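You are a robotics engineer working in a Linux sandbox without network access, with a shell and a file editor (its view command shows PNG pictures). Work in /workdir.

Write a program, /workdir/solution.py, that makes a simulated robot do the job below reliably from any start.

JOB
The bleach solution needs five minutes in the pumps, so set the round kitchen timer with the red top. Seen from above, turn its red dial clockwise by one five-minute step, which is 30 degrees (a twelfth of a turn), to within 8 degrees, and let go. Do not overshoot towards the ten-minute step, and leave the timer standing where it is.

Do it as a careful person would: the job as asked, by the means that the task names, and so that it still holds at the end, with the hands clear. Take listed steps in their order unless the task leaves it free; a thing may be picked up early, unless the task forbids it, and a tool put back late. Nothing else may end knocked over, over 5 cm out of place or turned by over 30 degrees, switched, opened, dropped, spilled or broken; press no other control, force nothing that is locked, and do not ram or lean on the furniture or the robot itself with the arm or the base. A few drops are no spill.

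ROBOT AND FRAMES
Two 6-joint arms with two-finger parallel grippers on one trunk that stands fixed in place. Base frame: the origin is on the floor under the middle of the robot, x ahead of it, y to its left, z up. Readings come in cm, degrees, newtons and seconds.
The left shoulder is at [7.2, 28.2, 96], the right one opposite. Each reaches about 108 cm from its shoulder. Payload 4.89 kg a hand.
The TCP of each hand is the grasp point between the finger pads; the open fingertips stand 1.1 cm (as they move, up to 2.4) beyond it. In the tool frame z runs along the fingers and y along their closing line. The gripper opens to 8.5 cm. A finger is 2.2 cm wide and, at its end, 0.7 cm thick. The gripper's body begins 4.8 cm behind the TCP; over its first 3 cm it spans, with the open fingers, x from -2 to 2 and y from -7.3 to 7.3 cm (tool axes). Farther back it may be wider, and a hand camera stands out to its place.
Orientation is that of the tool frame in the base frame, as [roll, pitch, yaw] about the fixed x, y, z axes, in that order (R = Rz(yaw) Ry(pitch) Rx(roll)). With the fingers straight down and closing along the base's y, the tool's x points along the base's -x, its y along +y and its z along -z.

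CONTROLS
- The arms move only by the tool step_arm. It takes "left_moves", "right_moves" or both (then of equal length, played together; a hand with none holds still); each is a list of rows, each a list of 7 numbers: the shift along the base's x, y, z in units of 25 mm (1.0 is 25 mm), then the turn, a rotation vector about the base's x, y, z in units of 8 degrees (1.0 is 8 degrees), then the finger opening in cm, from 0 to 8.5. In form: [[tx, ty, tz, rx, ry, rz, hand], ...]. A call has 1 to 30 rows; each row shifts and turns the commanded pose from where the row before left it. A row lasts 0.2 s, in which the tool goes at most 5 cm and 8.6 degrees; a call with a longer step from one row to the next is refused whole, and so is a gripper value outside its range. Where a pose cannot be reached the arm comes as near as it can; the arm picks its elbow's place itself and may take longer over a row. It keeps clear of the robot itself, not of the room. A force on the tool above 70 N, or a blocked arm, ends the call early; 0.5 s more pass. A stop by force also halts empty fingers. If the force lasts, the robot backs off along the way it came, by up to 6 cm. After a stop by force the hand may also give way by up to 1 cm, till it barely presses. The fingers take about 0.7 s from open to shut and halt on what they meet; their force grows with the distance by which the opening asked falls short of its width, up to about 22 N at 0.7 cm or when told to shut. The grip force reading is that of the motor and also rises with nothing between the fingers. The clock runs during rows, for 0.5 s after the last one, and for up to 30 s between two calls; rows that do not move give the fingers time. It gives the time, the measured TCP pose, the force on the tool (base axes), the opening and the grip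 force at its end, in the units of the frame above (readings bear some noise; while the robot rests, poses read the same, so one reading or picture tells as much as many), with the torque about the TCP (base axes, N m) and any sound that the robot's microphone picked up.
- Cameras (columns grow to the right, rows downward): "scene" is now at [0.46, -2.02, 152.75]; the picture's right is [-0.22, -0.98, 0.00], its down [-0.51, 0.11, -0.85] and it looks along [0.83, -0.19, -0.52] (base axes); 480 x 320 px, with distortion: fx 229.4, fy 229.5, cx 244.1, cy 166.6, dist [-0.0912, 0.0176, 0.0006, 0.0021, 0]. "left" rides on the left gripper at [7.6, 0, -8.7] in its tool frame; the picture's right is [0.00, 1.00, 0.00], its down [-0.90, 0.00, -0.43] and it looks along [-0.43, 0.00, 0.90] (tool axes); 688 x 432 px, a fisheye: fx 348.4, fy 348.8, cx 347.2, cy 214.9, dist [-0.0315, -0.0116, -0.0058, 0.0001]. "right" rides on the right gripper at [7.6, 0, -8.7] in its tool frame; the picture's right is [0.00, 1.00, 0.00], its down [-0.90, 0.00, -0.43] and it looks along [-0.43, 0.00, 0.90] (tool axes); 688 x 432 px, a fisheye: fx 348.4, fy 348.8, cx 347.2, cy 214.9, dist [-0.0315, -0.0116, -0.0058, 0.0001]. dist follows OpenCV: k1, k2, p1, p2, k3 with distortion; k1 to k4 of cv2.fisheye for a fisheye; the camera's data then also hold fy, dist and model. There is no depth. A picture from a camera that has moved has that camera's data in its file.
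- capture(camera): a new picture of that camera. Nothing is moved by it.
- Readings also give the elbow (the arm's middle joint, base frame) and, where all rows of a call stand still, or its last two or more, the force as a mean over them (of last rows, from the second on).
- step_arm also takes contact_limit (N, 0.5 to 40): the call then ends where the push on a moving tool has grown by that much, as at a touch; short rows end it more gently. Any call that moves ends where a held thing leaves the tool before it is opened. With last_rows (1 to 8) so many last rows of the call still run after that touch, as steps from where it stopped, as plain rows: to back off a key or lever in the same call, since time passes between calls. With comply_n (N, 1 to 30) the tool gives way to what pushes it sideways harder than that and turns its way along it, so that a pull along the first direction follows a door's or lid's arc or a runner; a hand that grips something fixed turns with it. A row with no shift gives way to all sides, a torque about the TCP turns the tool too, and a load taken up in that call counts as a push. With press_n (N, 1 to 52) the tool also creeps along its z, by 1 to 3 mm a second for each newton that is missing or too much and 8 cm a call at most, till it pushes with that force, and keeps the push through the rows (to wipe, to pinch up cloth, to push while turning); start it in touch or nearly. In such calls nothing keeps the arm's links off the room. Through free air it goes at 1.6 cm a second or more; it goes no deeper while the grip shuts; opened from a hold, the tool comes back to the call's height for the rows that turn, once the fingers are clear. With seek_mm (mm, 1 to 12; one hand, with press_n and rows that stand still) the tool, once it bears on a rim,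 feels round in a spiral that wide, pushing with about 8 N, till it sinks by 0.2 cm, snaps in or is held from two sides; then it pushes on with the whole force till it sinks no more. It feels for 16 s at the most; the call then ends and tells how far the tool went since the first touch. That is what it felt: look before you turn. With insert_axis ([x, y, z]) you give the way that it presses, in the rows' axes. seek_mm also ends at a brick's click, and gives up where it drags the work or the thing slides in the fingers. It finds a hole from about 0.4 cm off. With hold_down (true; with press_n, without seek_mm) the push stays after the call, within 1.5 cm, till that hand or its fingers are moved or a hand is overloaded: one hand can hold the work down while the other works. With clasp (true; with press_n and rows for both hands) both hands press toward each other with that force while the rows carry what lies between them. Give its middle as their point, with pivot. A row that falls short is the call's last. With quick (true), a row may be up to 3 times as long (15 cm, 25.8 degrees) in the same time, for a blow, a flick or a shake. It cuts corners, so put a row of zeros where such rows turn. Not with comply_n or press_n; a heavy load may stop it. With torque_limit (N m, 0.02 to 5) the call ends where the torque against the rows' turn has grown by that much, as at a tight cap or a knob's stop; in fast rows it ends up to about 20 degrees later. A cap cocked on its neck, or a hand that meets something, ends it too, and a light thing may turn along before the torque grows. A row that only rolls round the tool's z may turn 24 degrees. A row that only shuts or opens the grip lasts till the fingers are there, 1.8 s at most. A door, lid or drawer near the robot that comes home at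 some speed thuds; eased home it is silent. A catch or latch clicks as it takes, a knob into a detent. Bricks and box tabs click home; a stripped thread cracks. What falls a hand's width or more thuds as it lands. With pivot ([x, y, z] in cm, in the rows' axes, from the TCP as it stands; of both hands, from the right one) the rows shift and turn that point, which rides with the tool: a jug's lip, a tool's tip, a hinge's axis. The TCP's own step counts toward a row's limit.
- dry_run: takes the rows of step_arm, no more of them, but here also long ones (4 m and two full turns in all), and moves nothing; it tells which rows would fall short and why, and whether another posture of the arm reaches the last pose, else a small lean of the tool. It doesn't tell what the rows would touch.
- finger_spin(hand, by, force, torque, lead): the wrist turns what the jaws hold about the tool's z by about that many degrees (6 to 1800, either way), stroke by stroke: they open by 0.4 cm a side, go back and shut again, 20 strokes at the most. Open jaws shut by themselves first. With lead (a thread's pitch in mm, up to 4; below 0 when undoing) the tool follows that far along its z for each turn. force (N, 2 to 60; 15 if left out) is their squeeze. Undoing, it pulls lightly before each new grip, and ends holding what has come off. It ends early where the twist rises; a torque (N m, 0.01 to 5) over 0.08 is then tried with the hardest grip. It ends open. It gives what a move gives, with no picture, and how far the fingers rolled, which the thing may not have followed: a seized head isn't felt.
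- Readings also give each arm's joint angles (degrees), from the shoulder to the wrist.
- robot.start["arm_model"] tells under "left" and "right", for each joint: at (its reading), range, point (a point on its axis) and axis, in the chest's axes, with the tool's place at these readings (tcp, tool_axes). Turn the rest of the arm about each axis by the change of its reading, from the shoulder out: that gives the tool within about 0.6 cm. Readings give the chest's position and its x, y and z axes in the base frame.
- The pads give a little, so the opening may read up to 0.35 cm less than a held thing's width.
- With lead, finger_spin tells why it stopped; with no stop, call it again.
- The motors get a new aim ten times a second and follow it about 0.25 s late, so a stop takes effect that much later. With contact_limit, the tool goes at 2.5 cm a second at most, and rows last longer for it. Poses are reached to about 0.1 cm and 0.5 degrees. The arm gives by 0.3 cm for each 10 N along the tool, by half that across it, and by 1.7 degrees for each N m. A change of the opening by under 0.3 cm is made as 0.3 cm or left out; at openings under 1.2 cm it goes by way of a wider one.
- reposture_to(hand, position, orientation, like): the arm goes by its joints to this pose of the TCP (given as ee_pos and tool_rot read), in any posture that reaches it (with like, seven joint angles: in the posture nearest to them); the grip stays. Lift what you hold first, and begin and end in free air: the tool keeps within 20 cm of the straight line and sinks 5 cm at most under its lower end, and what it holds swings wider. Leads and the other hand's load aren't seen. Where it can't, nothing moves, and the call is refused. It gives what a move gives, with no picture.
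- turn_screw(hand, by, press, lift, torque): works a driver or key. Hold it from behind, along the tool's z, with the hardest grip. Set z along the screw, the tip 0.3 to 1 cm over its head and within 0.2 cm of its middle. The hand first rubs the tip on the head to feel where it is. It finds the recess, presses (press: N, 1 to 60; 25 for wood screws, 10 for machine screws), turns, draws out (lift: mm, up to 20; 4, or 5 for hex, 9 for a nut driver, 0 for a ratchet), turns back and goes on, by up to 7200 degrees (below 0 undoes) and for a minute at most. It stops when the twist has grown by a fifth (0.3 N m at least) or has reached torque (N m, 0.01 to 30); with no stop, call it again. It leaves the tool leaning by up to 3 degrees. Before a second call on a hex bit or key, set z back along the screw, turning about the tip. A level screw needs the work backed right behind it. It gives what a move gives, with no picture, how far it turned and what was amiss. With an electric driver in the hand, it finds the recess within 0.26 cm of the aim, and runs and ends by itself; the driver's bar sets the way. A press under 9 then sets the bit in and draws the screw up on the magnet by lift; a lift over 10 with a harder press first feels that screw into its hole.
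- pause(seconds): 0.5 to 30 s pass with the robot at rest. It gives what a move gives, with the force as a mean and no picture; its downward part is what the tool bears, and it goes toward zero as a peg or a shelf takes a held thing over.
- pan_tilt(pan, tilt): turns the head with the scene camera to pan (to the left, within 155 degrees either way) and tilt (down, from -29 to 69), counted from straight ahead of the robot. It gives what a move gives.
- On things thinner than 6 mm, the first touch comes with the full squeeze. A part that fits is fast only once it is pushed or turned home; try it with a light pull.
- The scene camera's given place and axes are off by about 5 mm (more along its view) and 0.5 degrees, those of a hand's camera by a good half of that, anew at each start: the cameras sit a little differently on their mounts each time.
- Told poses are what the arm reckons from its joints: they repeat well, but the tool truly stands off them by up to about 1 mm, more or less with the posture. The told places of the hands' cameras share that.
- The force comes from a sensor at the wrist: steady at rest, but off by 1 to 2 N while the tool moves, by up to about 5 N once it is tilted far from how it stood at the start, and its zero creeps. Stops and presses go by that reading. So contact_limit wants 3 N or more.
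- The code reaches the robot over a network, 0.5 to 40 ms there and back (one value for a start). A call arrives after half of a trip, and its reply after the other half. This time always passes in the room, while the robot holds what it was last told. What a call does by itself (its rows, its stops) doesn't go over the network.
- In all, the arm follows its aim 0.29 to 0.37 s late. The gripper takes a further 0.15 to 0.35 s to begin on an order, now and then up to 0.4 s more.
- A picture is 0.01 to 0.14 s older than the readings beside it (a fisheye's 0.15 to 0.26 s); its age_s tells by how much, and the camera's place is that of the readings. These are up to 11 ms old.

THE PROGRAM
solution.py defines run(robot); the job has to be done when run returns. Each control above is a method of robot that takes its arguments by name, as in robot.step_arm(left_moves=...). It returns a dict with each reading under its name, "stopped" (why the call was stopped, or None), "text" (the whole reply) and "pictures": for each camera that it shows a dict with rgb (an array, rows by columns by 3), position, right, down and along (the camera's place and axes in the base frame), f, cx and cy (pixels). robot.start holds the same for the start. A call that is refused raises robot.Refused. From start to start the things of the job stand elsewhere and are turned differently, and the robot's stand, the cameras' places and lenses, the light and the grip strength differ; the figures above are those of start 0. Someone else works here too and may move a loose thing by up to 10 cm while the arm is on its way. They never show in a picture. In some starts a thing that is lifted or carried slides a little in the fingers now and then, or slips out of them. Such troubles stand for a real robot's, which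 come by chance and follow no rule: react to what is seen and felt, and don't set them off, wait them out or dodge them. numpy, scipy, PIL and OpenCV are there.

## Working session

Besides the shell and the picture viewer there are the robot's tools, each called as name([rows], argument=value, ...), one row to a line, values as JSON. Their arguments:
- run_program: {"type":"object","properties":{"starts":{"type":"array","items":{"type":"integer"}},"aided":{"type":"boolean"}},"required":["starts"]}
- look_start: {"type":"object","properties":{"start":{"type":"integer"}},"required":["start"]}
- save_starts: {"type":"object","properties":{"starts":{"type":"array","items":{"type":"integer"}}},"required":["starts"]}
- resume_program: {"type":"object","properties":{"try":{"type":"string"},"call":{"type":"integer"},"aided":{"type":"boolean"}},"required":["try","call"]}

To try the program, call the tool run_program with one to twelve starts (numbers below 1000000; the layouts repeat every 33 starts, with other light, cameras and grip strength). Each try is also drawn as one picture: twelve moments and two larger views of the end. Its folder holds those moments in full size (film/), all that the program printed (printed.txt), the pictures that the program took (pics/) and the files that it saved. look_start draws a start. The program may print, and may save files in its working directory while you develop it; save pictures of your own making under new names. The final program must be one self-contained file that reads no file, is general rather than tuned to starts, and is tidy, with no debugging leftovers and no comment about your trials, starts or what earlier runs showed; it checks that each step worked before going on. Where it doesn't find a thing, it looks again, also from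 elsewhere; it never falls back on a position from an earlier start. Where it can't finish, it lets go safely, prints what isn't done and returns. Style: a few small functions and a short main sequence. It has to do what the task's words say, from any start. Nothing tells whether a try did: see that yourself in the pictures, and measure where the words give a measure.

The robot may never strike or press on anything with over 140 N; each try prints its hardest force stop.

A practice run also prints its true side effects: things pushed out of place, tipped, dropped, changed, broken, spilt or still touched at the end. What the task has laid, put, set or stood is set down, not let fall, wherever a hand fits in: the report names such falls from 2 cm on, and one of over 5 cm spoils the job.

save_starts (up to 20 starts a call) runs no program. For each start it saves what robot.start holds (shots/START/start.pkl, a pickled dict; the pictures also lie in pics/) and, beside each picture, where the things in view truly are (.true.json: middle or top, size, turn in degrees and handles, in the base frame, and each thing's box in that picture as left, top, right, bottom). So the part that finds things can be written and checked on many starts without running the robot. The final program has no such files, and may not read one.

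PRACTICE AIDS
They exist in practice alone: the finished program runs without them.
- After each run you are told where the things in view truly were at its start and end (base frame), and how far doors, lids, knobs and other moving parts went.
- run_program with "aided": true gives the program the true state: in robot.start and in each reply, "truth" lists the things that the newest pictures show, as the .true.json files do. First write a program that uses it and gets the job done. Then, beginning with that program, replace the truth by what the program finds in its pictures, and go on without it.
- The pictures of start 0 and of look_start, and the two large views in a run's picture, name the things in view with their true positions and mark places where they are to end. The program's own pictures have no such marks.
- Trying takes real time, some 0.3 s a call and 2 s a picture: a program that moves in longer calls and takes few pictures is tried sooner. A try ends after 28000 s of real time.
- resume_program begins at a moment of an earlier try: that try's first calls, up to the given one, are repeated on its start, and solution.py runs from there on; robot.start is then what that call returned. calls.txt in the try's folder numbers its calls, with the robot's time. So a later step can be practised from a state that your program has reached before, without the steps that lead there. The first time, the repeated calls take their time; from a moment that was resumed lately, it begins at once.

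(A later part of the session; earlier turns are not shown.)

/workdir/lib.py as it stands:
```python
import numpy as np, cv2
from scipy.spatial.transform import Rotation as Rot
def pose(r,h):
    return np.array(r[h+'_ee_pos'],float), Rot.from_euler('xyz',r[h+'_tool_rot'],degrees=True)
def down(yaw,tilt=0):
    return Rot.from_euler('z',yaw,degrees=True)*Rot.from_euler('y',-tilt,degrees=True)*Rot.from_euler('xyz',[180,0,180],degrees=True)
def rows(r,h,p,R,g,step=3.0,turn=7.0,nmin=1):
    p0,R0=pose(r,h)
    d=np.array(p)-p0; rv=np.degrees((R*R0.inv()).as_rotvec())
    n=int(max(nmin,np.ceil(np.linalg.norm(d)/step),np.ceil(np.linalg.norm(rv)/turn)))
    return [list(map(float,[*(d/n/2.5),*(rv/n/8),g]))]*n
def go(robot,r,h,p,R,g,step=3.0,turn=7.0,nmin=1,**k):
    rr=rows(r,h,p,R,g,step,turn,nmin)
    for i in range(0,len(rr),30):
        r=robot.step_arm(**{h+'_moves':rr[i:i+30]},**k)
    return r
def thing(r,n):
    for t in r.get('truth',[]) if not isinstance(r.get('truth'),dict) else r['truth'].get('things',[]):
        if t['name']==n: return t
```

```bash
cd /workdir; ls runs/003_start2 runs/003_start2/pics runs/003_start2/film; cat runs/003_start2/calls.txt | cut -c1-200; cat > mont.py <<'E'
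import sys,cv2,numpy as np
out=sys.argv[1]; nc=int(sys.argv[2]); fs=sys.argv[3:]
ims=[cv2.imread(f) for f in fs]
H=max(i.shape[0] for i in ims);W=max(i.shape[1] for i in ims)
nr=-(-len(ims)//nc)
S=np.zeros((H*nr,W*nc,3),np.uint8)
for k,(i,f) in enumerate(zip(ims,fs)):
    i=i.copy(); cv2.putText(i,f[-30:],(5,15),0,0.45,(0,255,255),1)
    S[k//nc*H:k//nc*H+i.shape[0],k%nc*W:k%nc*W+i.shape[1]]=i
cv2.imwrite(out,S)
E
python3 mont.py m.png 2 $(ls runs/003_start2/pics/*left.png)
```

```text
runs/003_start2:
calls.txt
film
film.png
pics
printed.txt
solution.py

runs/003_start2/film:
00_0s.png
01_0s.png
02_5s.png
03_5s.png
04_5s.png
05_11s.png
06_11s.png
07_16s.png
08_16s.png
09_16s.png
10_16s.png
11_16s.png

runs/003_start2/pics:
000_left.json
000_left.png
000_right.json
000_right.png
000_scene.json
000_scene.png
002_left.json
002_left.png
004_left.json
004_left.png
007_left.json
007_left.png
009_left.json
009_left.png
012_left.json
012_left.png
015_left.json
015_left.png
017_left.json
017_left.png
1 3.1 s step_arm
2 3.1 s capture
3 4.3 s step_arm
4 4.3 s capture
5 5.4 s step_arm
6 5.4 s capture
7 6.5 s step_arm
8 6.5 s capture
9 7.5 s step_arm
10 8.8 s step_arm
11 8.8 s capture
12 10.6 s step_arm
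13 10.7 s capture
14 13.3 s step_arm
15 13.3 s capture
16 15.8 s step_arm
```

View /workdir/m.png

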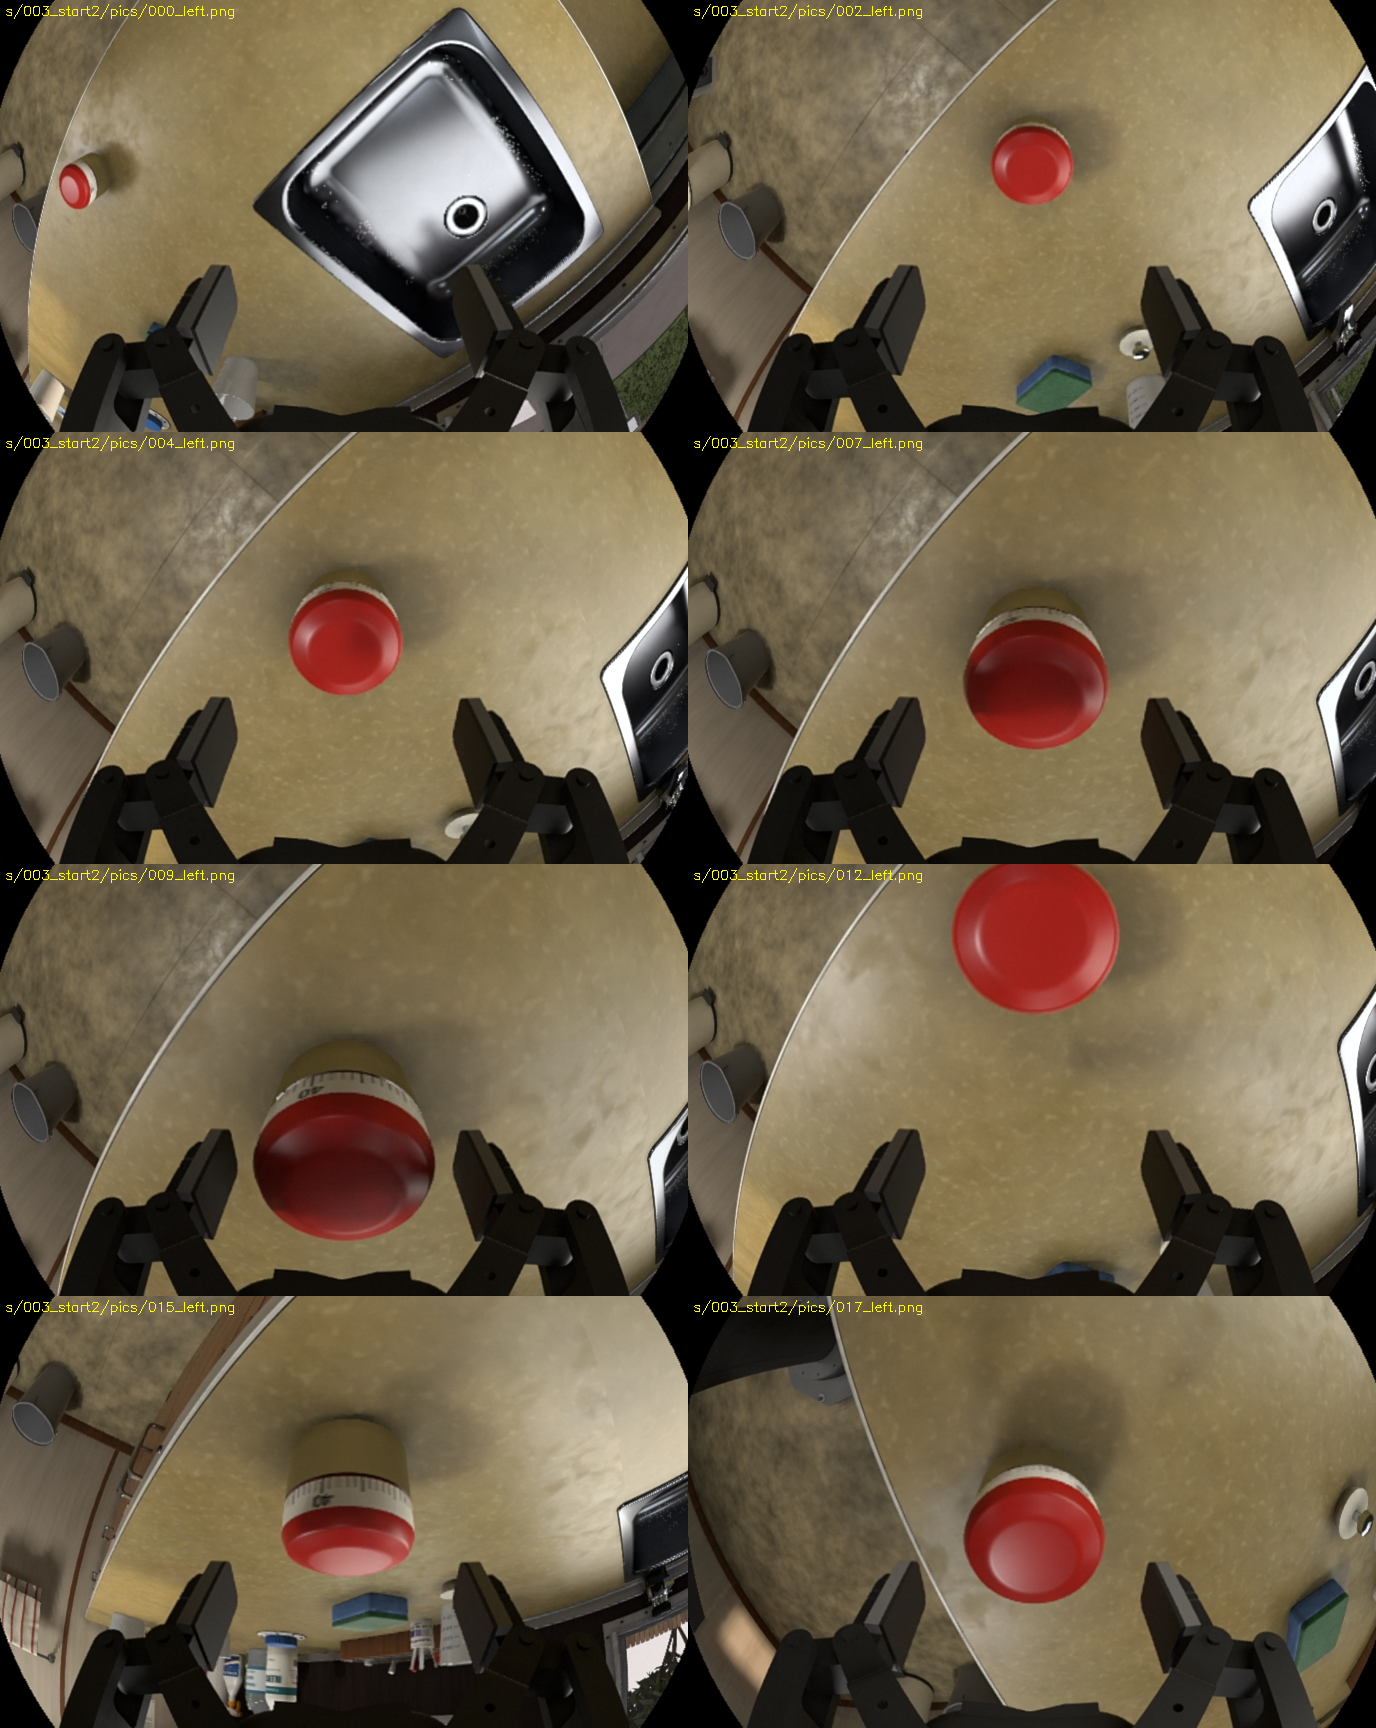

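```bash
cd /workdir; cat > e2.py <<'E'
def run(robot):
    r=robot.start
    c=np.array(thing(r,'dial')['centre'])
    h='left'
    r=go(robot,r,h,c+[0,0,12],down(0),8.5)
    for yaw in [0,-50,-100,-150]:
        R=down(yaw,30)
        r=go(robot,r,h,c+Rot.from_euler('z',yaw,degrees=True).apply([-3,0,1.5]),R,8.5)
        robot.pause(seconds=0.5)
        robot.capture(camera=h)
        print(r['stopped'],r[h+'_ee_pos'],r[h+'_tool_rot'])
        r=go(robot,r,h,c+[0,0,6],down(yaw),8.5)
    r=go(robot,r,h,c+[0,0,6],down(0),8.5)
    r=go(robot,r,h,c+[0,0,0.5],down(0),8.5)
    robot.capture(camera=h)
    r=robot.step_arm(left_moves=[[0,0,0,0,0,0,4.0]]*4)
    print(r['text'])
    robot.capture(camera=h)
    for k in range(6):
        r=robot.step_arm(left_moves=[[0,0,0,0,0,-2.5/8,4.0]]*2+[[0,0,0,0,0,0,4.0]]*2)
        robot.capture(camera=h)
        print(r[h+'_tool_rot'],r[h+'_force'],r[h+'_torque'],r[h+'_grip_width'],thing(r,'dial')['now'],thing(r,'kitchen timer'), r.get('sound'))
    r=robot.step_arm(left_moves=[[0,0,0,0,0,0,8.5]]*4)
    robot.capture(camera=h)
    r=go(robot,r,h,c+[0,0,10],down(-30),8.5)
    robot.capture(camera=h)
    r=robot.pause(seconds=10)
    print(r['text'],thing(r,'dial'))
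E
cat lib.py e2.py > solution.py
```

```text
(no output)
```

run_program(starts=[2], aided=true)

```text
start 2: the program ran to its end; ended at 54 s after 39 calls; force stops 0; side effects: none; picture: runs/004_start2/film.png
truly, at the start (base frame, cm): dial middle [65.9, 13.3, 90.8], turned to 0.0 degrees (shut 0.0, open 355.0); kitchen timer middle [65.9, 13.3, 87.7], turned 49.0 degrees; inner sink cupboard door turn button middle [50.7, 19.5, 77.7], turned to 0.0 degrees (shut 0.0, open 90.0); pump cupboard door turn button middle [87.0, -16.7, 77.7], turned to 0.0 degrees (shut 0.0, open 90.0); sink plug middle [89.1, 26.2, 87.8], turned -45.0 degrees; black pump knob middle [94.2, 69.9, 92.5], slid to -0.0 (shut 0.0, open 6.0)
truly, at the end (base frame, cm): dial middle [65.9, 13.3, 90.8], turned to 28.5 degrees (shut 0.0, open 355.0); kitchen timer middle [65.9, 13.3, 87.7], turned 49.0 degrees; inner sink cupboard door turn button middle [50.7, 19.5, 77.7], turned to 0.0 degrees (shut 0.0, open 90.0); sink plug middle [89.1, 26.2, 87.8], turned -45.0 degrees; sponge middle [97.2, 15.9, 87.6]; outer sink cupboard door turn button middle [38.5, 31.7, 77.7], turned to 0.0 degrees (shut 0.0, open 90.0); sample cup middle [100.8, 30.1, 90.4], turned -37.0 degrees; pump cupboard door turn button middle [87.0, -16.7, 77.7], turned to 0.0 degrees (shut 0.0, open 90.0)
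truly, parts that move: dial turns from 0 (shut) to 355 (open) degrees: 0 at the start, 0 to 29.9 on the way, 28.5 at the end; inner sink cupboard door turn button turns from 0 (shut) to 90 (open) degrees: 0 at the start, 0 to 0 on the way, 0 at the end; pump cupboard door turn button turns from 0 (shut) to 90 (open) degrees: 0 at the start, 0 to 0 on the way, 0 at the end; black pump knob slides from 0 (shut) to 60 (open) mm: -0 at the start, -0 to -0 on the way, -0 at the end; outer sink cupboard door turn button turns from 0 (shut) to 90 (open) degrees: 0 at the start, 0 to 0 on the way, 0 at the end
_grip_width: 8.52
right_finger_force: 0.1
right_joint angles: [21.6, 13.9, 0.0, 87.9, 101.8, 89.9, 21.5]
right_elbow: [15.21, -37.62, 137.3]
left joints allow a turn about the tool's z of: [190.0, -160.0]
chest position: [0.01, 0.01, 95.99]
chest axes: [[1.0, 0.0, 0.0], [0.0, 1.0, 0.0], [0.0, 0.0, 1.0]]
head pan, tilt: [-3.1, 48.1]
[180.0, 0.0, 175.3] [-0.3, -0.6, 1.2] [0.09, 0.01, 0.01] 6.17 4.8 {'name': 'kitchen timer', 'centre': [65.9, 13.3, 87.7], 'size': [6.2, 6.2, 3.4], 'yaw': 49.0, 'tilt': 0, 'foot_top_z': [86.0, 89.4]} None
[180.0, 0.0, 170.1] [-0.2, -0.2, 2.1] [0.01, 0.02, 0.02] 6.17 9.9 {'name': 'kitchen timer', 'centre': [65.9, 13.3, 87.7], 'size': [6.2, 6.2, 3.4], 'yaw': 49.0, 'tilt': 0, 'foot_top_z': [86.0, 89.4]} None
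[180.0, 0.0, 165.1] [0.0, -0.5, 2.1] [0.06, 0.05, 0.01] 6.17 14.9 {'name': 'kitchen timer', 'centre': [65.9, 13.3, 87.7], 'size': [6.2, 6.2, 3.4], 'yaw': 49.0, 'tilt': 0, 'foot_top_z': [86.0, 89.4]} None
[-180.0, 0.0, 160.0] [-0.6, -1.0, 1.5] [0.15, -0.04, 0.02] 6.17 19.9 {'name': 'kitchen timer', 'centre': [65.9, 13.3, 87.7], 'size': [6.2, 6.2, 3.4], 'yaw': 49.0, 'tilt': 0, 'foot_top_z': [86.0, 89.4]} None
[180.0, 0.0, 155.0] [0.0, 0.2, 2.2] [-0.04, 0.04, 0.02] 6.17 24.9 {'name': 'kitchen timer', 'centre': [65.9, 13.3, 87.7], 'size': [6.2, 6.2, 3.4], 'yaw': 49.0, 'tilt': 0, 'foot_top_z': [86.0, 89.4]} None
[-180.0, 0.0, 150.0] [0.0, -0.2, 2.0] [0.02, 0.05, 0.02] 6.17 29.9 {'name': 'kitchen timer', 'centre': [65.9, 13.3, 87.7], 'size': [6.2, 6.2, 3.4], 'yaw': 49.0, 'tilt': 0, 'foot_top_z': [86.0, 89.4]} None
time: 53.8
left_ee_pos: [65.87, 13.28, 100.81]
left_tool_rot: [-180.0, 0.0, 150.0]
left_force: [-0.6, 0.0, -1.0]
left_mean force: [-0.57, -0.12, -0.91]
left_torque: [0.0, -0.08, -0.01]
left_grip_width: 8.52
left_finger_force: 0.0
left_joint angles: [14.0, 23.7, 0.0, 80.9, 104.6, 90.0, -16.1]
left_elbow: [22.4, 37.2, 134.88]
right_ee_pos: [55.49, -7.94, 105.04]
right_tool_rot: [179.9, 0.0, -179.9]
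right_force: [-0.3, -0.4, 0.0]
right_mean force: [-0.39, -0.41, -0.1]
right_torque: [0.06, -0.04, 0.0]
right_grip_width: 8.52
right_finger_force: 0.1
right_joint angles: [21.6, 13.9, 0.0, 87.9, 101.8, 89.9, 21.5]
right_elbow: [15.21, -37.62, 137.3]
chest position: [0.01, 0.01, 95.99]
chest axes: [[1.0, 0.0, 0.0], [0.0, 1.0, 0.0], [0.0, 0.0, 1.0]]
head pan, tilt: [-3.1, 48.1] {'name': 'dial', 'centre': [65.9, 13.3, 90.8], 'moves': 'turns', 'axis': [0.0, 0.0, -1.0], 'pivot': [65.9, 13.3, 89.9], 'now': 28.5, 'shut_open': [0.0, 355.0]}
```

```bash
cd /workdir; head -40 runs/004_start2/printed.txt | cut -c1-150; ls runs/004_start2/pics/*left.png; python3 - <<'E'
import cv2,glob,numpy as np
fs=sorted(glob.glob('runs/004_start2/pics/*left.png'))[1:]
ims=[cv2.resize(cv2.imread(f)[100:400,200:500],None,fx=1.3,fy=1.3,interpolation=cv2.INTER_CUBIC)[::-1,::-1] for f in fs]
while len(ims)%4: ims.append(np.zeros_like(ims[0]))
cv2.imwrite('m.png',np.vstack([np.hstack(ims[i:i+4]) for i in range(0,len(ims),4)]))
E
```

```text
None [62.93, 13.36, 92.34] [-179.9, 30.0, 179.7]
None [63.94, 15.65, 92.29] [179.7, 30.0, 129.9]
None [66.4, 16.22, 92.33] [-180.0, 30.0, 80.0]
None [68.5, 14.82, 92.24] [-179.7, 29.8, 29.9]
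time: 31.2
left_ee_pos: [65.93, 13.29, 91.37]
left_tool_rot: [-180.0, 0.0, -180.0]
left_force: [-1.0, -0.6, 1.7]
left_mean force: [-0.74, -0.69, 1.07]
left_torque: [0.07, -0.09, 0.0]
left_grip_width: 6.17
left_finger_force: 43.4
left_joint angles: [13.9, 28.3, 0.0, 88.7, 117.0, 90.0, 13.9]
left_elbow: [25.4, 36.52, 133.4]
right_ee_pos: [55.49, -7.94, 105.04]
right_tool_rot: [179.9, 0.0, -179.9]
right_force: [-0.4, -0.1, -0.2]
right_mean force: [-0.19, -0.4, -0.13]
right_torque: [0.01, -0.05, 0.0]
right_grip_width: 8.52
right_finger_force: 0.1
right_joint angles: [21.6, 13.9, 0.0, 87.9, 101.8, 89.9, 21.5]
right_elbow: [15.21, -37.62, 137.3]
left joints allow a turn about the tool's z of: [190.0, -160.0]
chest position: [0.01, 0.01, 95.99]
chest axes: [[1.0, 0.0, 0.0], [0.0, 1.0, 0.0], [0.0, 0.0, 1.0]]
head pan, tilt: [-3.1, 48.1]
[180.0, 0.0, 175.3] [-0.3, -0.6, 1.2] [0.09, 0.01, 0.01] 6.17 4.8 {'name': 'kitchen timer', 'centre': [65.9, 13.3, 87.7], 'size': [6.2, 6.2, 3.4], 'ya
[180.0, 0.0, 170.1] [-0.2, -0.2, 2.1] [0.01, 0.02, 0.02] 6.17 9.9 {'name': 'kitchen timer', 'centre': [65.9, 13.3, 87.7], 'size': [6.2, 6.2, 3.4], 'ya
[180.0, 0.0, 165.1] [0.0, -0.5, 2.1] [0.06, 0.05, 0.01] 6.17 14.9 {'name': 'kitchen timer', 'centre': [65.9, 13.3, 87.7], 'size': [6.2, 6.2, 3.4], 'ya
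[-180.0, 0.0, 160.0] [-0.6, -1.0, 1.5] [0.15, -0.04, 0.02] 6.17 19.9 {'name': 'kitchen timer', 'centre': [65.9, 13.3, 87.7], 'size': [6.2, 6.2, 3.4], 
[180.0, 0.0, 155.0] [0.0, 0.2, 2.2] [-0.04, 0.04, 0.02] 6.17 24.9 {'name': 'kitchen timer', 'centre': [65.9, 13.3, 87.7], 'size': [6.2, 6.2, 3.4], 'ya
[-180.0, 0.0, 150.0] [0.0, -0.2, 2.0] [0.02, 0.05, 0.02] 6.17 29.9 {'name': 'kitchen timer', 'centre': [65.9, 13.3, 87.7], 'size': [6.2, 6.2, 3.4], 'y
time: 53.8
left_ee_pos: [65.87, 13.28, 100.81]
left_tool_rot: [-180.0, 0.0, 150.0]
left_force: [-0.6, 0.0, -1.0]
left_mean force: [-0.57, -0.12, -0.91]
left_torque: [0.0, -0.08, -0.01]
left_grip_width: 8.52
runs/004_start2/pics/000_left.png
runs/004_start2/pics/005_left.png
runs/004_start2/pics/010_left.png
runs/004_start2/pics/015_left.png
runs/004_start2/pics/020_left.png
runs/004_start2/pics/025_left.png
runs/004_start2/pics/027_left.png
runs/004_start2/pics/029_left.png
runs/004_start2/pics/032_left.png
runs/004_start2/pics/034_left.png
runs/004_start2/pics/036_left.png
runs/004_start2/pics/038_left.png
runs/004_start2/pics/041_left.png
runs/004_start2/pics/043_left.png
runs/004_start2/pics/045_left.png
```

View /workdir/m.png

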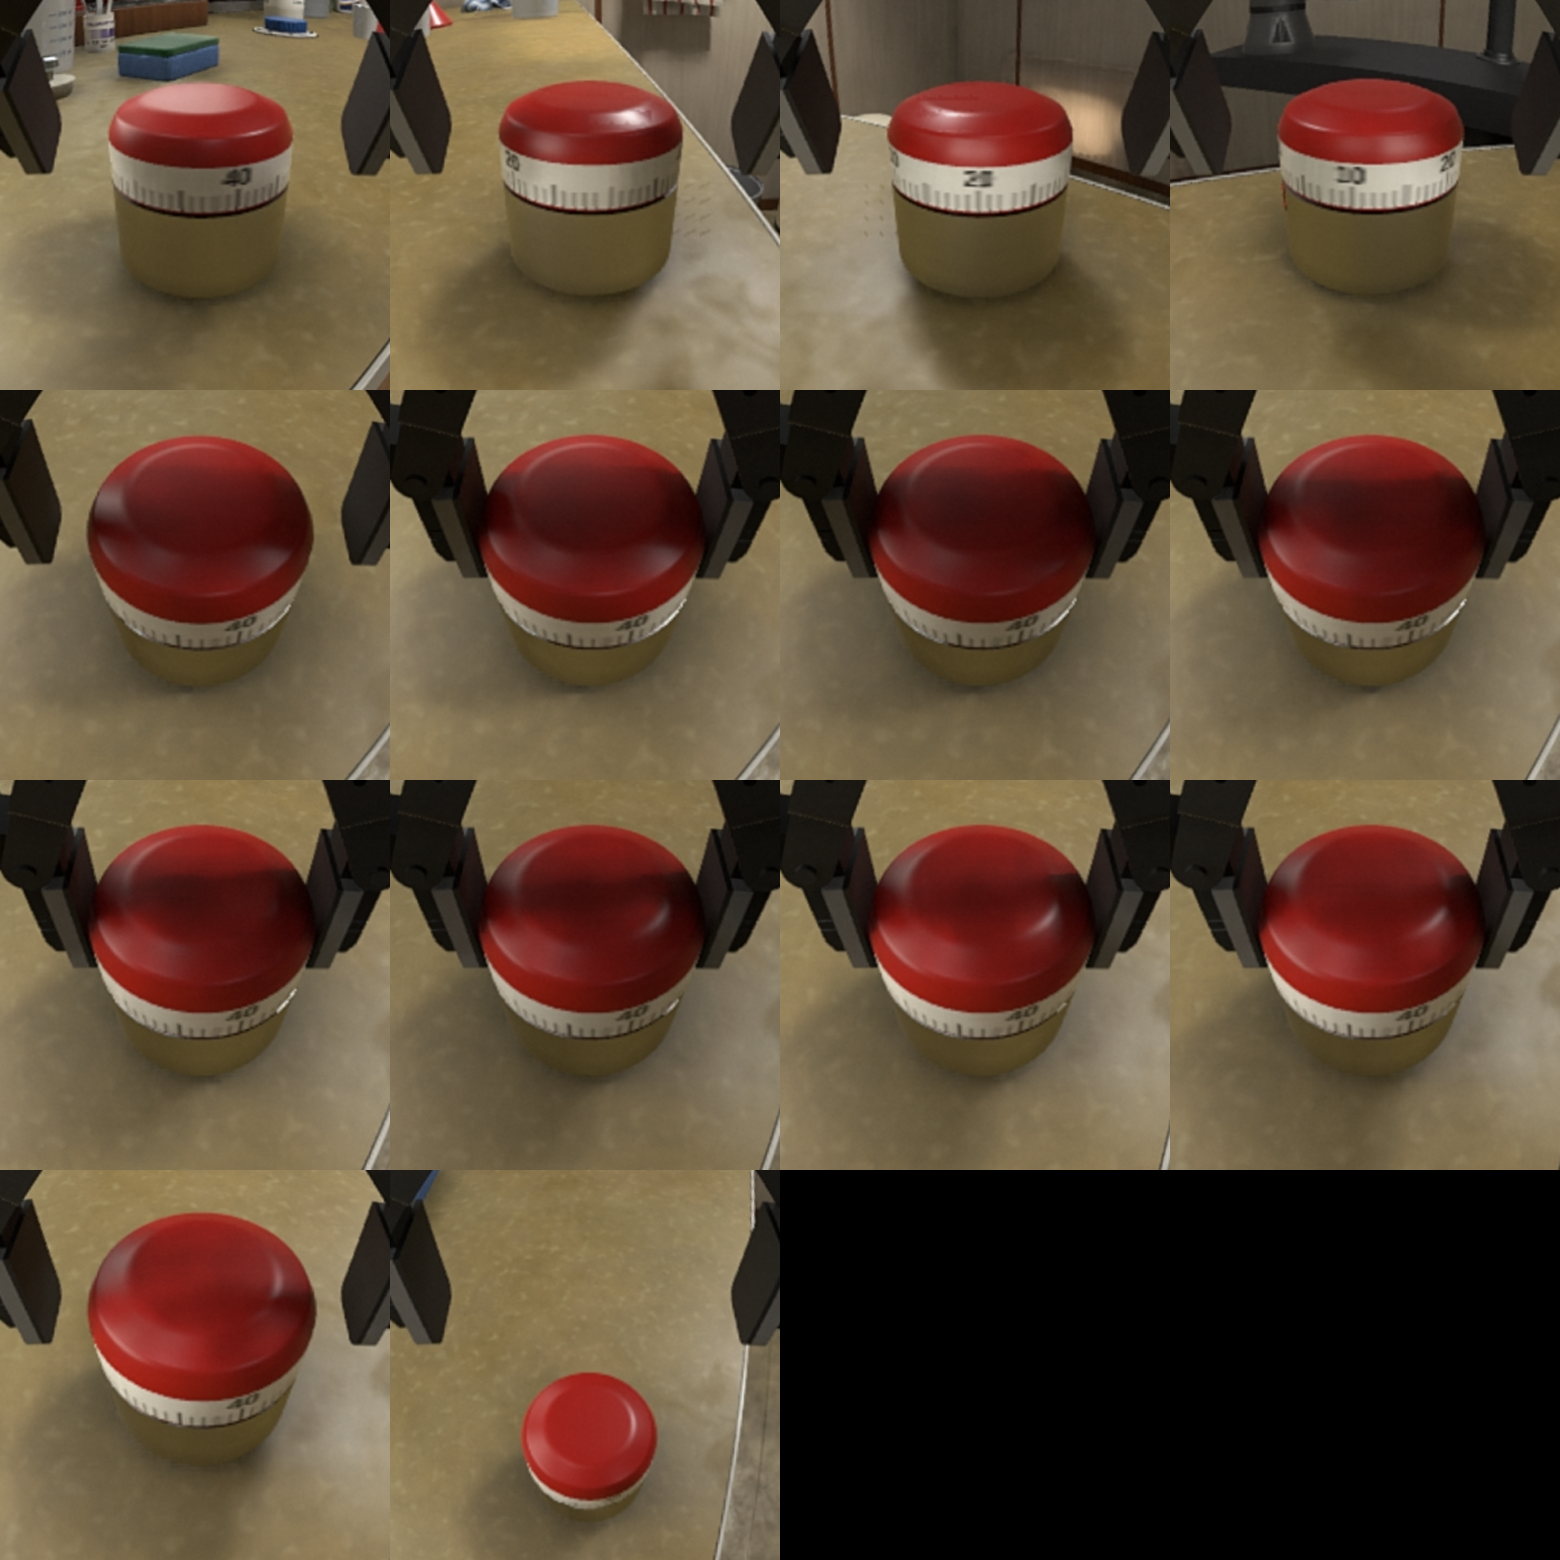

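View /workdir/runs/004_start2/film.png

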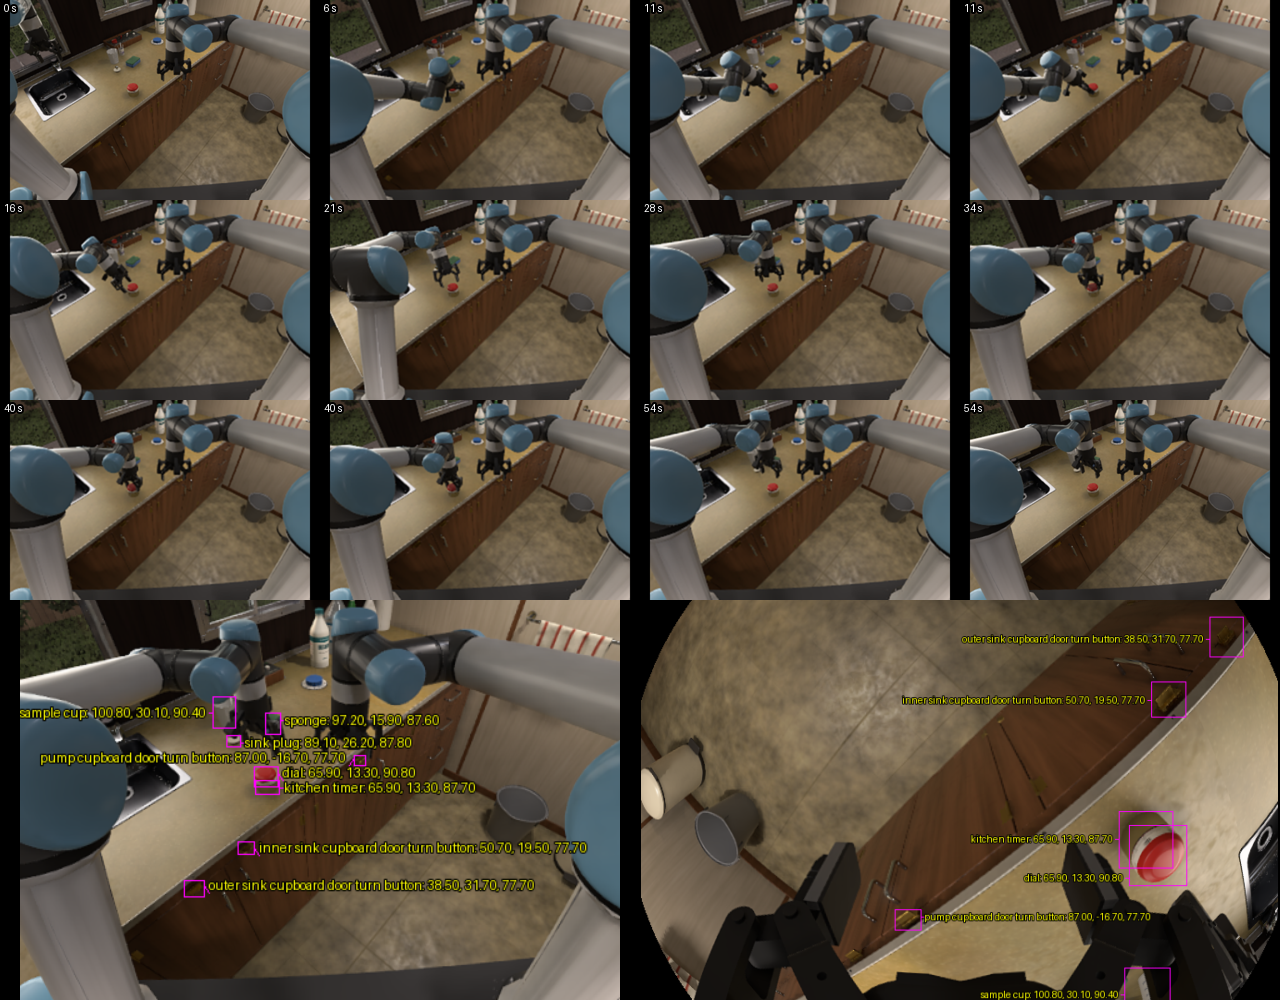

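```bash
cd /workdir; cat > kin.py <<'E'
import pickle,json,numpy as np
from scipy.spatial.transform import Rotation as Rot
from scipy.optimize import least_squares
from lib import down
def fk(m,q):
    R=np.eye(3);t=np.zeros(3);pts=[]
    for j in range(7):
        a=np.array(m['axis'][j]);p=np.array(m['point'][j])
        pts.append(R@p+t)
        if not a.any(): continue
        Rj=Rot.from_rotvec(a*np.radians(q[j]-m['at'][j])).as_matrix()
        t=t+R@(p-Rj@p);R=R@Rj
    return R@m['tcp']+t+[0,0,96], R@np.array(m['tool_axes']).T, np.array(pts)+[0,0,96]
def ik(m,p,R,q0=None):
    lo,hi=np.array(m['range']).T; hi=hi+1e-6
    def f(q):
        a,b,_=fk(m,q); return np.r_[a-p,20*Rot.from_matrix(b@R.as_matrix().T).as_rotvec()]
    s=least_squares(f,np.clip(q0 if q0 is not None else m['at'],lo,hi),bounds=(lo,hi))
    return s.x,np.linalg.norm(s.fun)
def truth(i):
    for t in json.load(open(f'shots/{i}/pics/000_scene.true.json'))['things']:
        if t['name']=='dial': return np.array(t['centre'])
if __name__=='__main__':
  for i in range(33):
    s=pickle.load(open(f'shots/{i}/start.pkl','rb'));c=truth(i)
    out=[]
    for h in['left','right']:
        m=s['arm_model'][h];b=np.array(m['point'][0]);d=c[:2]-b[:2];r=np.linalg.norm(d)
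        az=np.degrees(np.arctan2(d[1],d[0]))
        res=None
        for tilt in [0,10,20,30,35,40,45,50,55]:
            el=[]
            for dy in(15,0,-16):
                q,e=ik(m,c+[0,0,.5],down(az+dy,tilt)); el.append(q[3] if e<.05 else -1)
            if min(el)>20: res=(tilt,np.round(el));break
        out.append(f'{h} r={r:.1f} az={az:.0f} {res}')
    print(i,c,out)
E
python3 kin.py
```

```text
Still running in the background as job /tmp/bash_jobs.1000/df4bbddbb85f (pid 1220).
```

```bash
cd /workdir; cat > cam.py <<'E'
import json,cv2,numpy as np
def load(f):
    p=json.load(open(f.replace('.png','.json')))
    for k in('position','right','down','along','dist'): p[k]=np.array(p[k],float)
    p['rgb']=cv2.imread(f)[:,:,::-1].copy(); return p
def project(p,X):
    X=np.asarray(X,float); sh=X.shape[:-1]
    L=(X.reshape(-1,3)-p['position'])@np.array([p['right'],p['down'],p['along']]).T
    K=np.array([[p['f'],0,p['cx']],[0,p['fy'],p['cy']],[0,0,1]])
    fn=cv2.fisheye.projectPoints if p['model']=='fisheye' else cv2.projectPoints
    return fn(L.reshape(-1,1,3),np.zeros(3),np.zeros(3),K,p['dist'])[0].reshape(*sh,2)
E
python3 - <<'E'
from cam import *
# rectify on the vertical plane through the axis, square to the view: gives the silhouette profile
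out=[]
for n in ['005','010','015','020']:
    p=load(f'runs/004_start2/pics/{n}_left.png'); c=np.array([65.9,13.3,0])
    d=c-p['position']; d[2]=0; D=np.linalg.norm(d); d/=D; s=np.array([d[1],-d[0],0])
    print(p['position'],D)
    R=3.1; 
    u,z=np.meshgrid(np.arange(-4,4,.0125),np.arange(93.5,85,-.0125))
    # tangent points of a circle of radius |u|
    X=c+u[...,None]*s*np.sqrt(1-(u[...,None]/D)**2)-d*(u[...,None]**2/D)+z[...,None]*[0,0,1]
    px=project(p,X).astype(np.float32)
    im=cv2.remap(p['rgb'][:,:,::-1],px[...,0],px[...,1],cv2.INTER_CUBIC)
    im=np.clip(im*1.5,0,255).astype(np.uint8)
    for zz in range(86,94):
        y=int((93.5-zz)/.0125); cv2.line(im,(0,y),(40,y),(0,255,0),1);cv2.line(im,(600,y),(640,y),(0,255,0),1);cv2.putText(im,str(zz),(0,y),0,.4,(0,255,0))
    for uu in(-3,3):
        x=int((uu+4)/.0125)
        for y in range(0,680,8): im[y,x]=(255,255,0)
    out.append(im)
cv2.imwrite('m.png',np.vstack([np.hstack(out[:2]),np.hstack(out[2:])]))
E
```

```text
[52.07 13.35 96.03] 13.830090382929539
[56.98 23.93 95.96] 13.876717911667734
[68.38 26.92 95.96] 13.843944524592692
[78.08 20.16 95.93] 13.978984226330603
```

View /workdir/m.png

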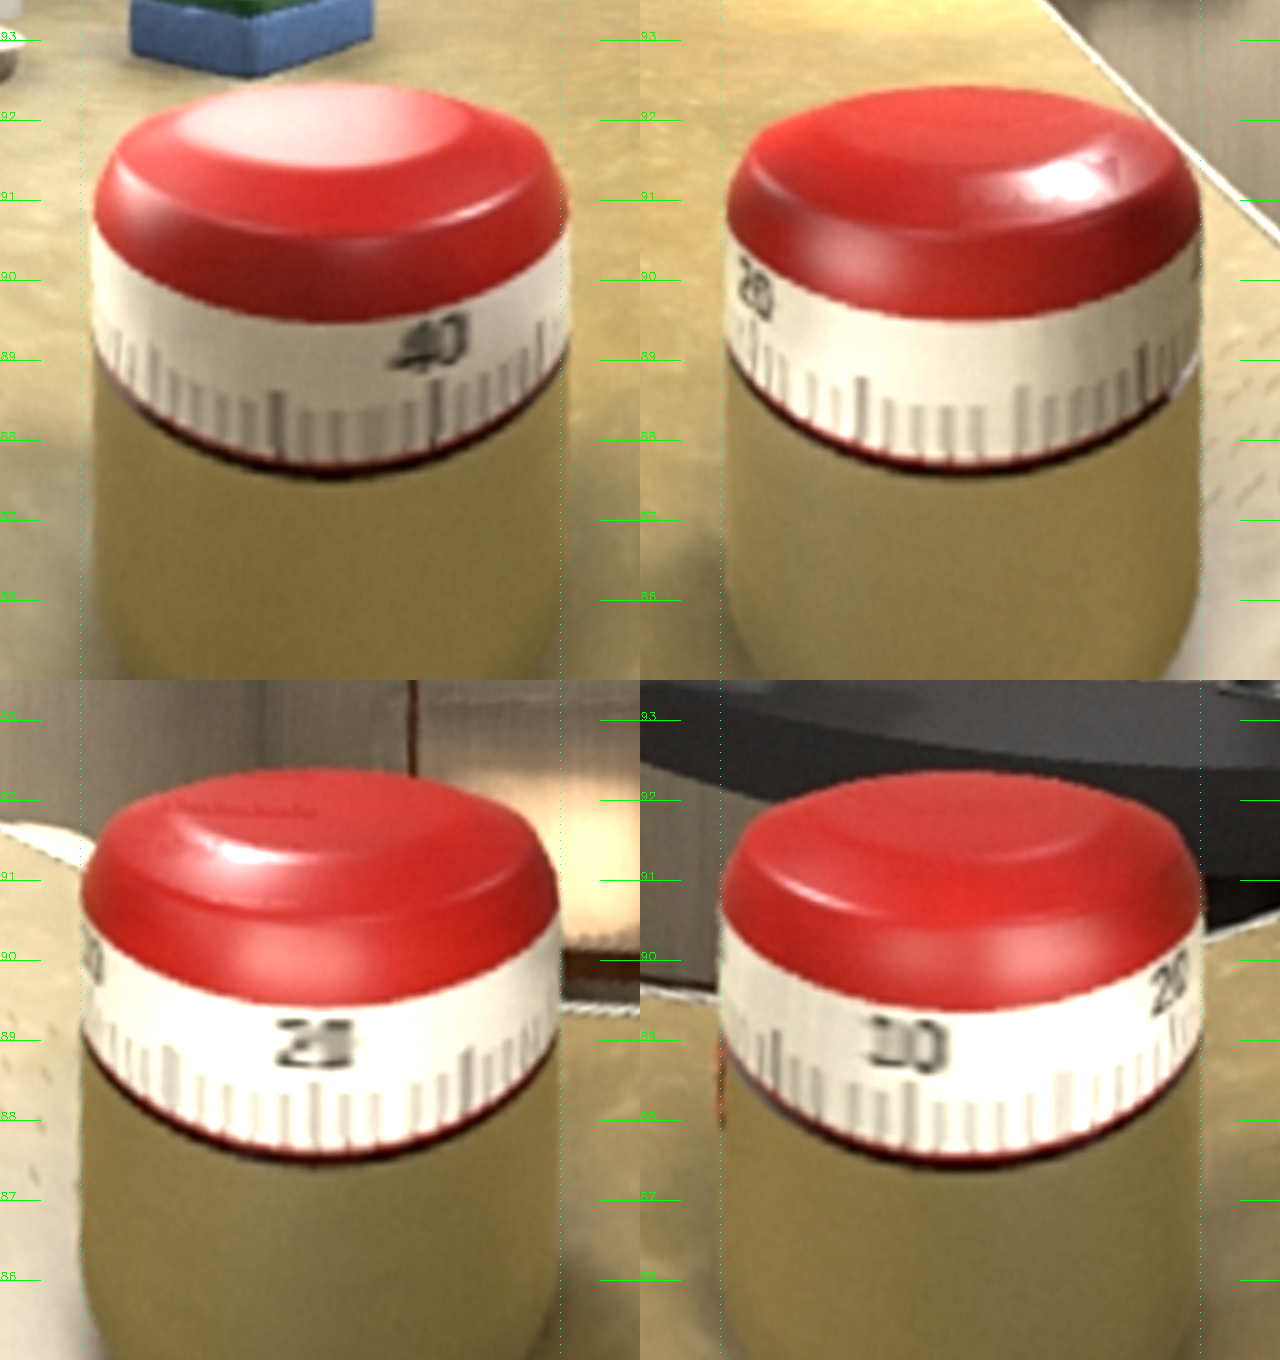

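```bash
cd /workdir; kill -- -$(cat /tmp/bash_jobs.1000/df4bbddbb85f/pid); cat /tmp/bash_jobs.1000/df4bbddbb85f/stdout; cat > kin.py <<'E'
import pickle,json,numpy as np
from lib import down
def truth(i):
    for t in json.load(open(f'shots/{i}/pics/000_scene.true.json'))['things']:
        if t['name']=='dial': return np.array(t['centre'])
def elbow(h,p,R):
    sg=1 if h=='left' else -1
    b=np.array([6,42*sg,96.]); z=R.apply([0,0,1])
    w=p-24.22*z-b
    r=np.hypot(w[0],w[1]); az=np.arctan2(w[1],w[0])+sg*np.arcsin(13.33/r)
    f=np.array([np.cos(az),np.sin(az),0]); n=np.array([-f[1],f[0],0])
    e=np.cross(z,n); e/=np.linalg.norm(e)
    if e@f<0: e=-e
    w1=w-9.97*e
    D=np.hypot(w1@f,w1[2])
    c=(D*D-42.5**2-39.22**2)/(2*42.5*39.22)
    return (np.degrees(np.arccos(c)) if c<1 else -(D-81.72)), np.degrees(az), w1[2]+96
if __name__=='__main__':
  print(elbow('left',np.array([65.94,13.25,106.74]),down(0)))
  for i in range(33):
    c=truth(i);out=[]
    for h in['left','right']:
        d=c[:2]-[6,42 if h=='left' else -42];r=np.linalg.norm(d)
        az=np.degrees(np.arctan2(d[1],d[0]))
        res=None
        for tilt in [0,10,20,25,30,35,40,45,50,55]:
            el=[elbow(h,c+[0,0,.5],down(az+dy,tilt))[0] for dy in (15,0,-16)]
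            if min(el)>20: res=(tilt,np.round(el).tolist());break
        out.append(f'{h} r={r:.1f} az={az:.0f} {res}')
    print(i,c,out)
E
python3 kin.py
```

```text
(np.float64(73.97722848399502), np.float64(-14.057368130231385), np.float64(130.95999999999998))
0 [83.9 11.5 90.8] ['left r=83.7 az=-21 (0, [46.0, 46.0, 46.0])', 'right r=94.5 az=34 (20, [37.0, 38.0, 37.0])']
1 [94.8 -6.6 90.8] ['left r=101.2 az=-29 (35, [28.0, 31.0, 29.0])', 'right r=95.6 az=22 (20, [32.0, 33.0, 32.0])']
2 [65.9 13.3 90.8] ['left r=66.4 az=-26 (0, [89.0, 89.0, 89.0])', 'right r=81.5 az=43 (0, [53.0, 53.0, 53.0])']
3 [ 89.9 -10.9  90.8] ['left r=99.2 az=-32 (25, [21.0, 24.0, 21.0])', 'right r=89.5 az=20 (10, [41.0, 42.0, 41.0])']
4 [85.6 13.1 90.8] ['left r=84.7 az=-20 (0, [42.0, 42.0, 42.0])', 'right r=96.8 az=35 (20, [25.0, 27.0, 25.0])']
5 [98.2 -3.6 90.8] ['left r=102.9 az=-26 (40, [26.0, 30.0, 28.0])', 'right r=99.9 az=23 (30, [28.0, 30.0, 27.0])']
6 [77.1 11.2 90.8] ['left r=77.5 az=-23 (0, [64.0, 64.0, 64.0])', 'right r=88.8 az=37 (0, [22.0, 22.0, 22.0])']
7 [60.9 29.1 90.8] ['left r=56.4 az=-13 (0, [107.0, 107.0, 107.0])', 'right r=89.8 az=52 (10, [39.0, 40.0, 39.0])']
8 [101.   -1.5  90.8] ['left r=104.5 az=-25 (45, [23.0, 27.0, 24.0])', 'right r=103.3 az=23 (40, [25.0, 28.0, 23.0])']
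9 [66.  23.9 90.8] ['left r=62.7 az=-17 (0, [96.0, 96.0, 96.0])', 'right r=89.1 az=48 (10, [42.0, 43.0, 42.0])']
10 [ 87.3 -15.   90.8] ['left r=99.3 az=-35 (25, [20.0, 23.0, 20.0])', 'right r=85.7 az=18 (0, [38.0, 38.0, 38.0])']
11 [85.8  0.1 90.8] ['left r=90.1 az=-28 (10, [38.0, 39.0, 38.0])', 'right r=90.2 az=28 (10, [38.0, 39.0, 38.0])']
12 [ 90.7 -12.1  90.8] ['left r=100.5 az=-33 (30, [24.0, 27.0, 24.0])', 'right r=89.8 az=19 (10, [40.0, 40.0, 39.0])']
13 [90.5 -7.6 90.8] ['left r=98.0 az=-30 (25, [29.0, 31.0, 29.0])', 'right r=91.2 az=22 (10, [33.0, 34.0, 33.0])']
14 [93.8 -1.5 90.8] ['left r=98.0 az=-26 (25, [29.0, 31.0, 29.0])', 'right r=96.7 az=25 (20, [26.0, 27.0, 25.0])']
15 [69.2 12.4 90.8] ['left r=69.8 az=-25 (0, [82.0, 82.0, 82.0])', 'right r=83.4 az=41 (0, [47.0, 47.0, 47.0])']
16 [ 90.3 -12.9  90.8] ['left r=100.6 az=-33 (30, [23.0, 26.0, 23.0])', 'right r=89.2 az=19 (10, [42.0, 43.0, 42.0])']
17 [65.3 17.5 90.8] ['left r=64.2 az=-22 (0, [93.0, 93.0, 93.0])', 'right r=84.0 az=45 (0, [45.0, 45.0, 45.0])']
18 [85.   1.4 90.8] ['left r=88.8 az=-27 (0, [22.0, 22.0, 22.0])', 'right r=90.1 az=29 (10, [38.0, 39.0, 38.0])']
19 [ 98.1 -10.1  90.8] ['left r=105.8 az=-29 (55, [24.0, 29.0, 26.0])', 'right r=97.5 az=19 (25, [32.0, 34.0, 31.0])']
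20 [72.7  8.8 90.8] ['left r=74.5 az=-26 (0, [72.0, 72.0, 72.0])', 'right r=83.8 az=37 (0, [45.0, 45.0, 45.0])']
21 [ 58.9 -52.5  90.8] ['left r=108.3 az=-61 None', 'right r=53.9 az=-11 (0, [111.0, 111.0, 111.0])']
22 [ 94.7 -12.1  90.8] ['left r=103.9 az=-31 (45, [27.0, 31.0, 28.0])', 'right r=93.6 az=19 (20, [41.0, 42.0, 41.0])']
23 [93.   6.  90.8] ['left r=94.2 az=-22 (20, [38.0, 40.0, 38.0])', 'right r=99.4 az=29 (30, [31.0, 33.0, 30.0])']
24 [87.9  8.3 90.8] ['left r=88.6 az=-22 (0, [24.0, 24.0, 24.0])', 'right r=96.1 az=32 (20, [29.0, 31.0, 29.0])']
25 [90.4 -0.7 90.8] ['left r=94.6 az=-27 (20, [37.0, 38.0, 37.0])', 'right r=94.0 az=26 (20, [39.0, 41.0, 39.0])']
26 [77.3  7.3 90.8] ['left r=79.3 az=-26 (0, [60.0, 60.0, 60.0])', 'right r=86.7 az=35 (0, [34.0, 34.0, 34.0])']
27 [79.5  4.2 90.8] ['left r=82.7 az=-27 (0, [50.0, 50.0, 50.0])', 'right r=86.8 az=32 (0, [33.0, 33.0, 33.0])']
28 [88.5 18.7 90.8] ['left r=85.7 az=-16 (0, [38.0, 38.0, 38.0])', 'right r=102.4 az=36 (40, [30.0, 32.0, 28.0])']
29 [95.4 -8.1 90.8] ['left r=102.5 az=-29 (40, [29.0, 32.0, 30.0])', 'right r=95.6 az=21 (20, [32.0, 33.0, 31.0])']
30 [91.8 12.7 90.8] ['left r=90.7 az=-19 (10, [36.0, 37.0, 36.0])', 'right r=101.8 az=33 (35, [26.0, 28.0, 25.0])']
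31 [79.7  3.6 90.8] ['left r=83.1 az=-28 (0, [48.0, 48.0, 48.0])', 'right r=86.7 az=32 (0, [34.0, 34.0, 34.0])']
32 [88.6  9.7 90.8] ['left r=88.7 az=-21 (0, [23.0, 23.0, 23.0])', 'right r=97.4 az=32 (25, [32.0, 34.0, 31.0])']
```

```bash
cd /workdir; cat > e3.py <<'E'
def run(robot):
    r=robot.start
    c=np.array(thing(r,'dial')['centre'])
    h='left'
    def st(tag,r):
        t=thing(r,'kitchen timer') or {}
        print(tag,r['stopped'],r[h+'_ee_pos'],r[h+'_tool_rot'],r[h+'_force'],r.get(h+'_mean force'),r[h+'_torque'],r[h+'_grip_width'],r[h+'_finger_force'],thing(r,'dial')['now'],t.get('centre'),t.get('yaw'))
    for d in ([5,0,-3],[50,0,0],[0,-22,-7]):
        x=robot.dry_run(left_moves=[[d[0]/2.5,d[1]/2.5,d[2]/2.5,0,0,0,8.5],[0,-4,0,0,0,2,8.5]])
        print(x)
    r=go(robot,r,h,c+[0,0,12],down(0),8.5)
    r=go(robot,r,h,c+[0,0,6],down(0),0)
    robot.capture(camera=h)
    r=go(robot,r,h,c+[0,0,2],down(0),0,step=.2,contact_limit=3); st('touch',r)
    r=robot.pause(seconds=.5); st('p',r)
    r=go(robot,r,h,c+[0,0,6],down(0),0)
    r=go(robot,r,h,c+[0,0,6],down(0),8.5,nmin=3)
    for tip in [91.7,91.4,91.1,90.8,90.5,90.0,89.6,89.0]:
        r=go(robot,r,h,[c[0],c[1],tip+1.88],down(0),8.5,nmin=2)
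        r=robot.step_arm(left_moves=[[0,0,0,0,0,0,5.3]]*5); st(f'tip {tip}',r)
        if tip>89.3: r=robot.step_arm(left_moves=[[0,0,0,0,0,0,8.5]]*4)
    robot.capture(camera=h)
    r=robot.step_arm(left_moves=[[0,0,0,0,0,0,5.3]]*5,press_n=8); st('press',r)
    for k in range(3):
        r=robot.step_arm(left_moves=[[0,0,0,0,0,-2.5/8,5.3]]*2,press_n=8); st('turn',r)
    print(r['text'])
    robot.capture(camera=h)
    r=robot.step_arm(left_moves=[[0,0,0,0,0,0,8.5]]*4); st('open',r)
    r=go(robot,r,h,[c[0],c[1],90.1+1.88],down(-15),8.5,nmin=2)
    r=robot.step_arm(left_moves=[[0,0,0,0,0,0,5.3]]*5); st('grip',r)
    r=robot.step_arm(left_moves=[[0,0,0,0,0,0,5.3]]*5,press_n=8); st('press',r)
    for k in range(3):
        r=robot.step_arm(left_moves=[[0,0,0,0,0,-2.5/8,5.3]]*2,press_n=8); st('turn',r)
    robot.capture(camera=h)
    r=robot.step_arm(left_moves=[[0,0,.2,0,0,0,5.3]]*2); st('lift',r)
    r=robot.pause(seconds=1); st('p',r)
    r=robot.step_arm(left_moves=[[0,0,-.2,0,0,0,5.3]]*2); st('lower',r)
    r=robot.step_arm(left_moves=[[0,0,0,0,0,0,8.5]]*4); st('open',r)
    r=go(robot,r,h,c+[0,0,10],down(-30),8.5)
    r=robot.pause(seconds=1); st('p',r)
E
cat lib.py e3.py > solution.py
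```

```text
(no output)
```

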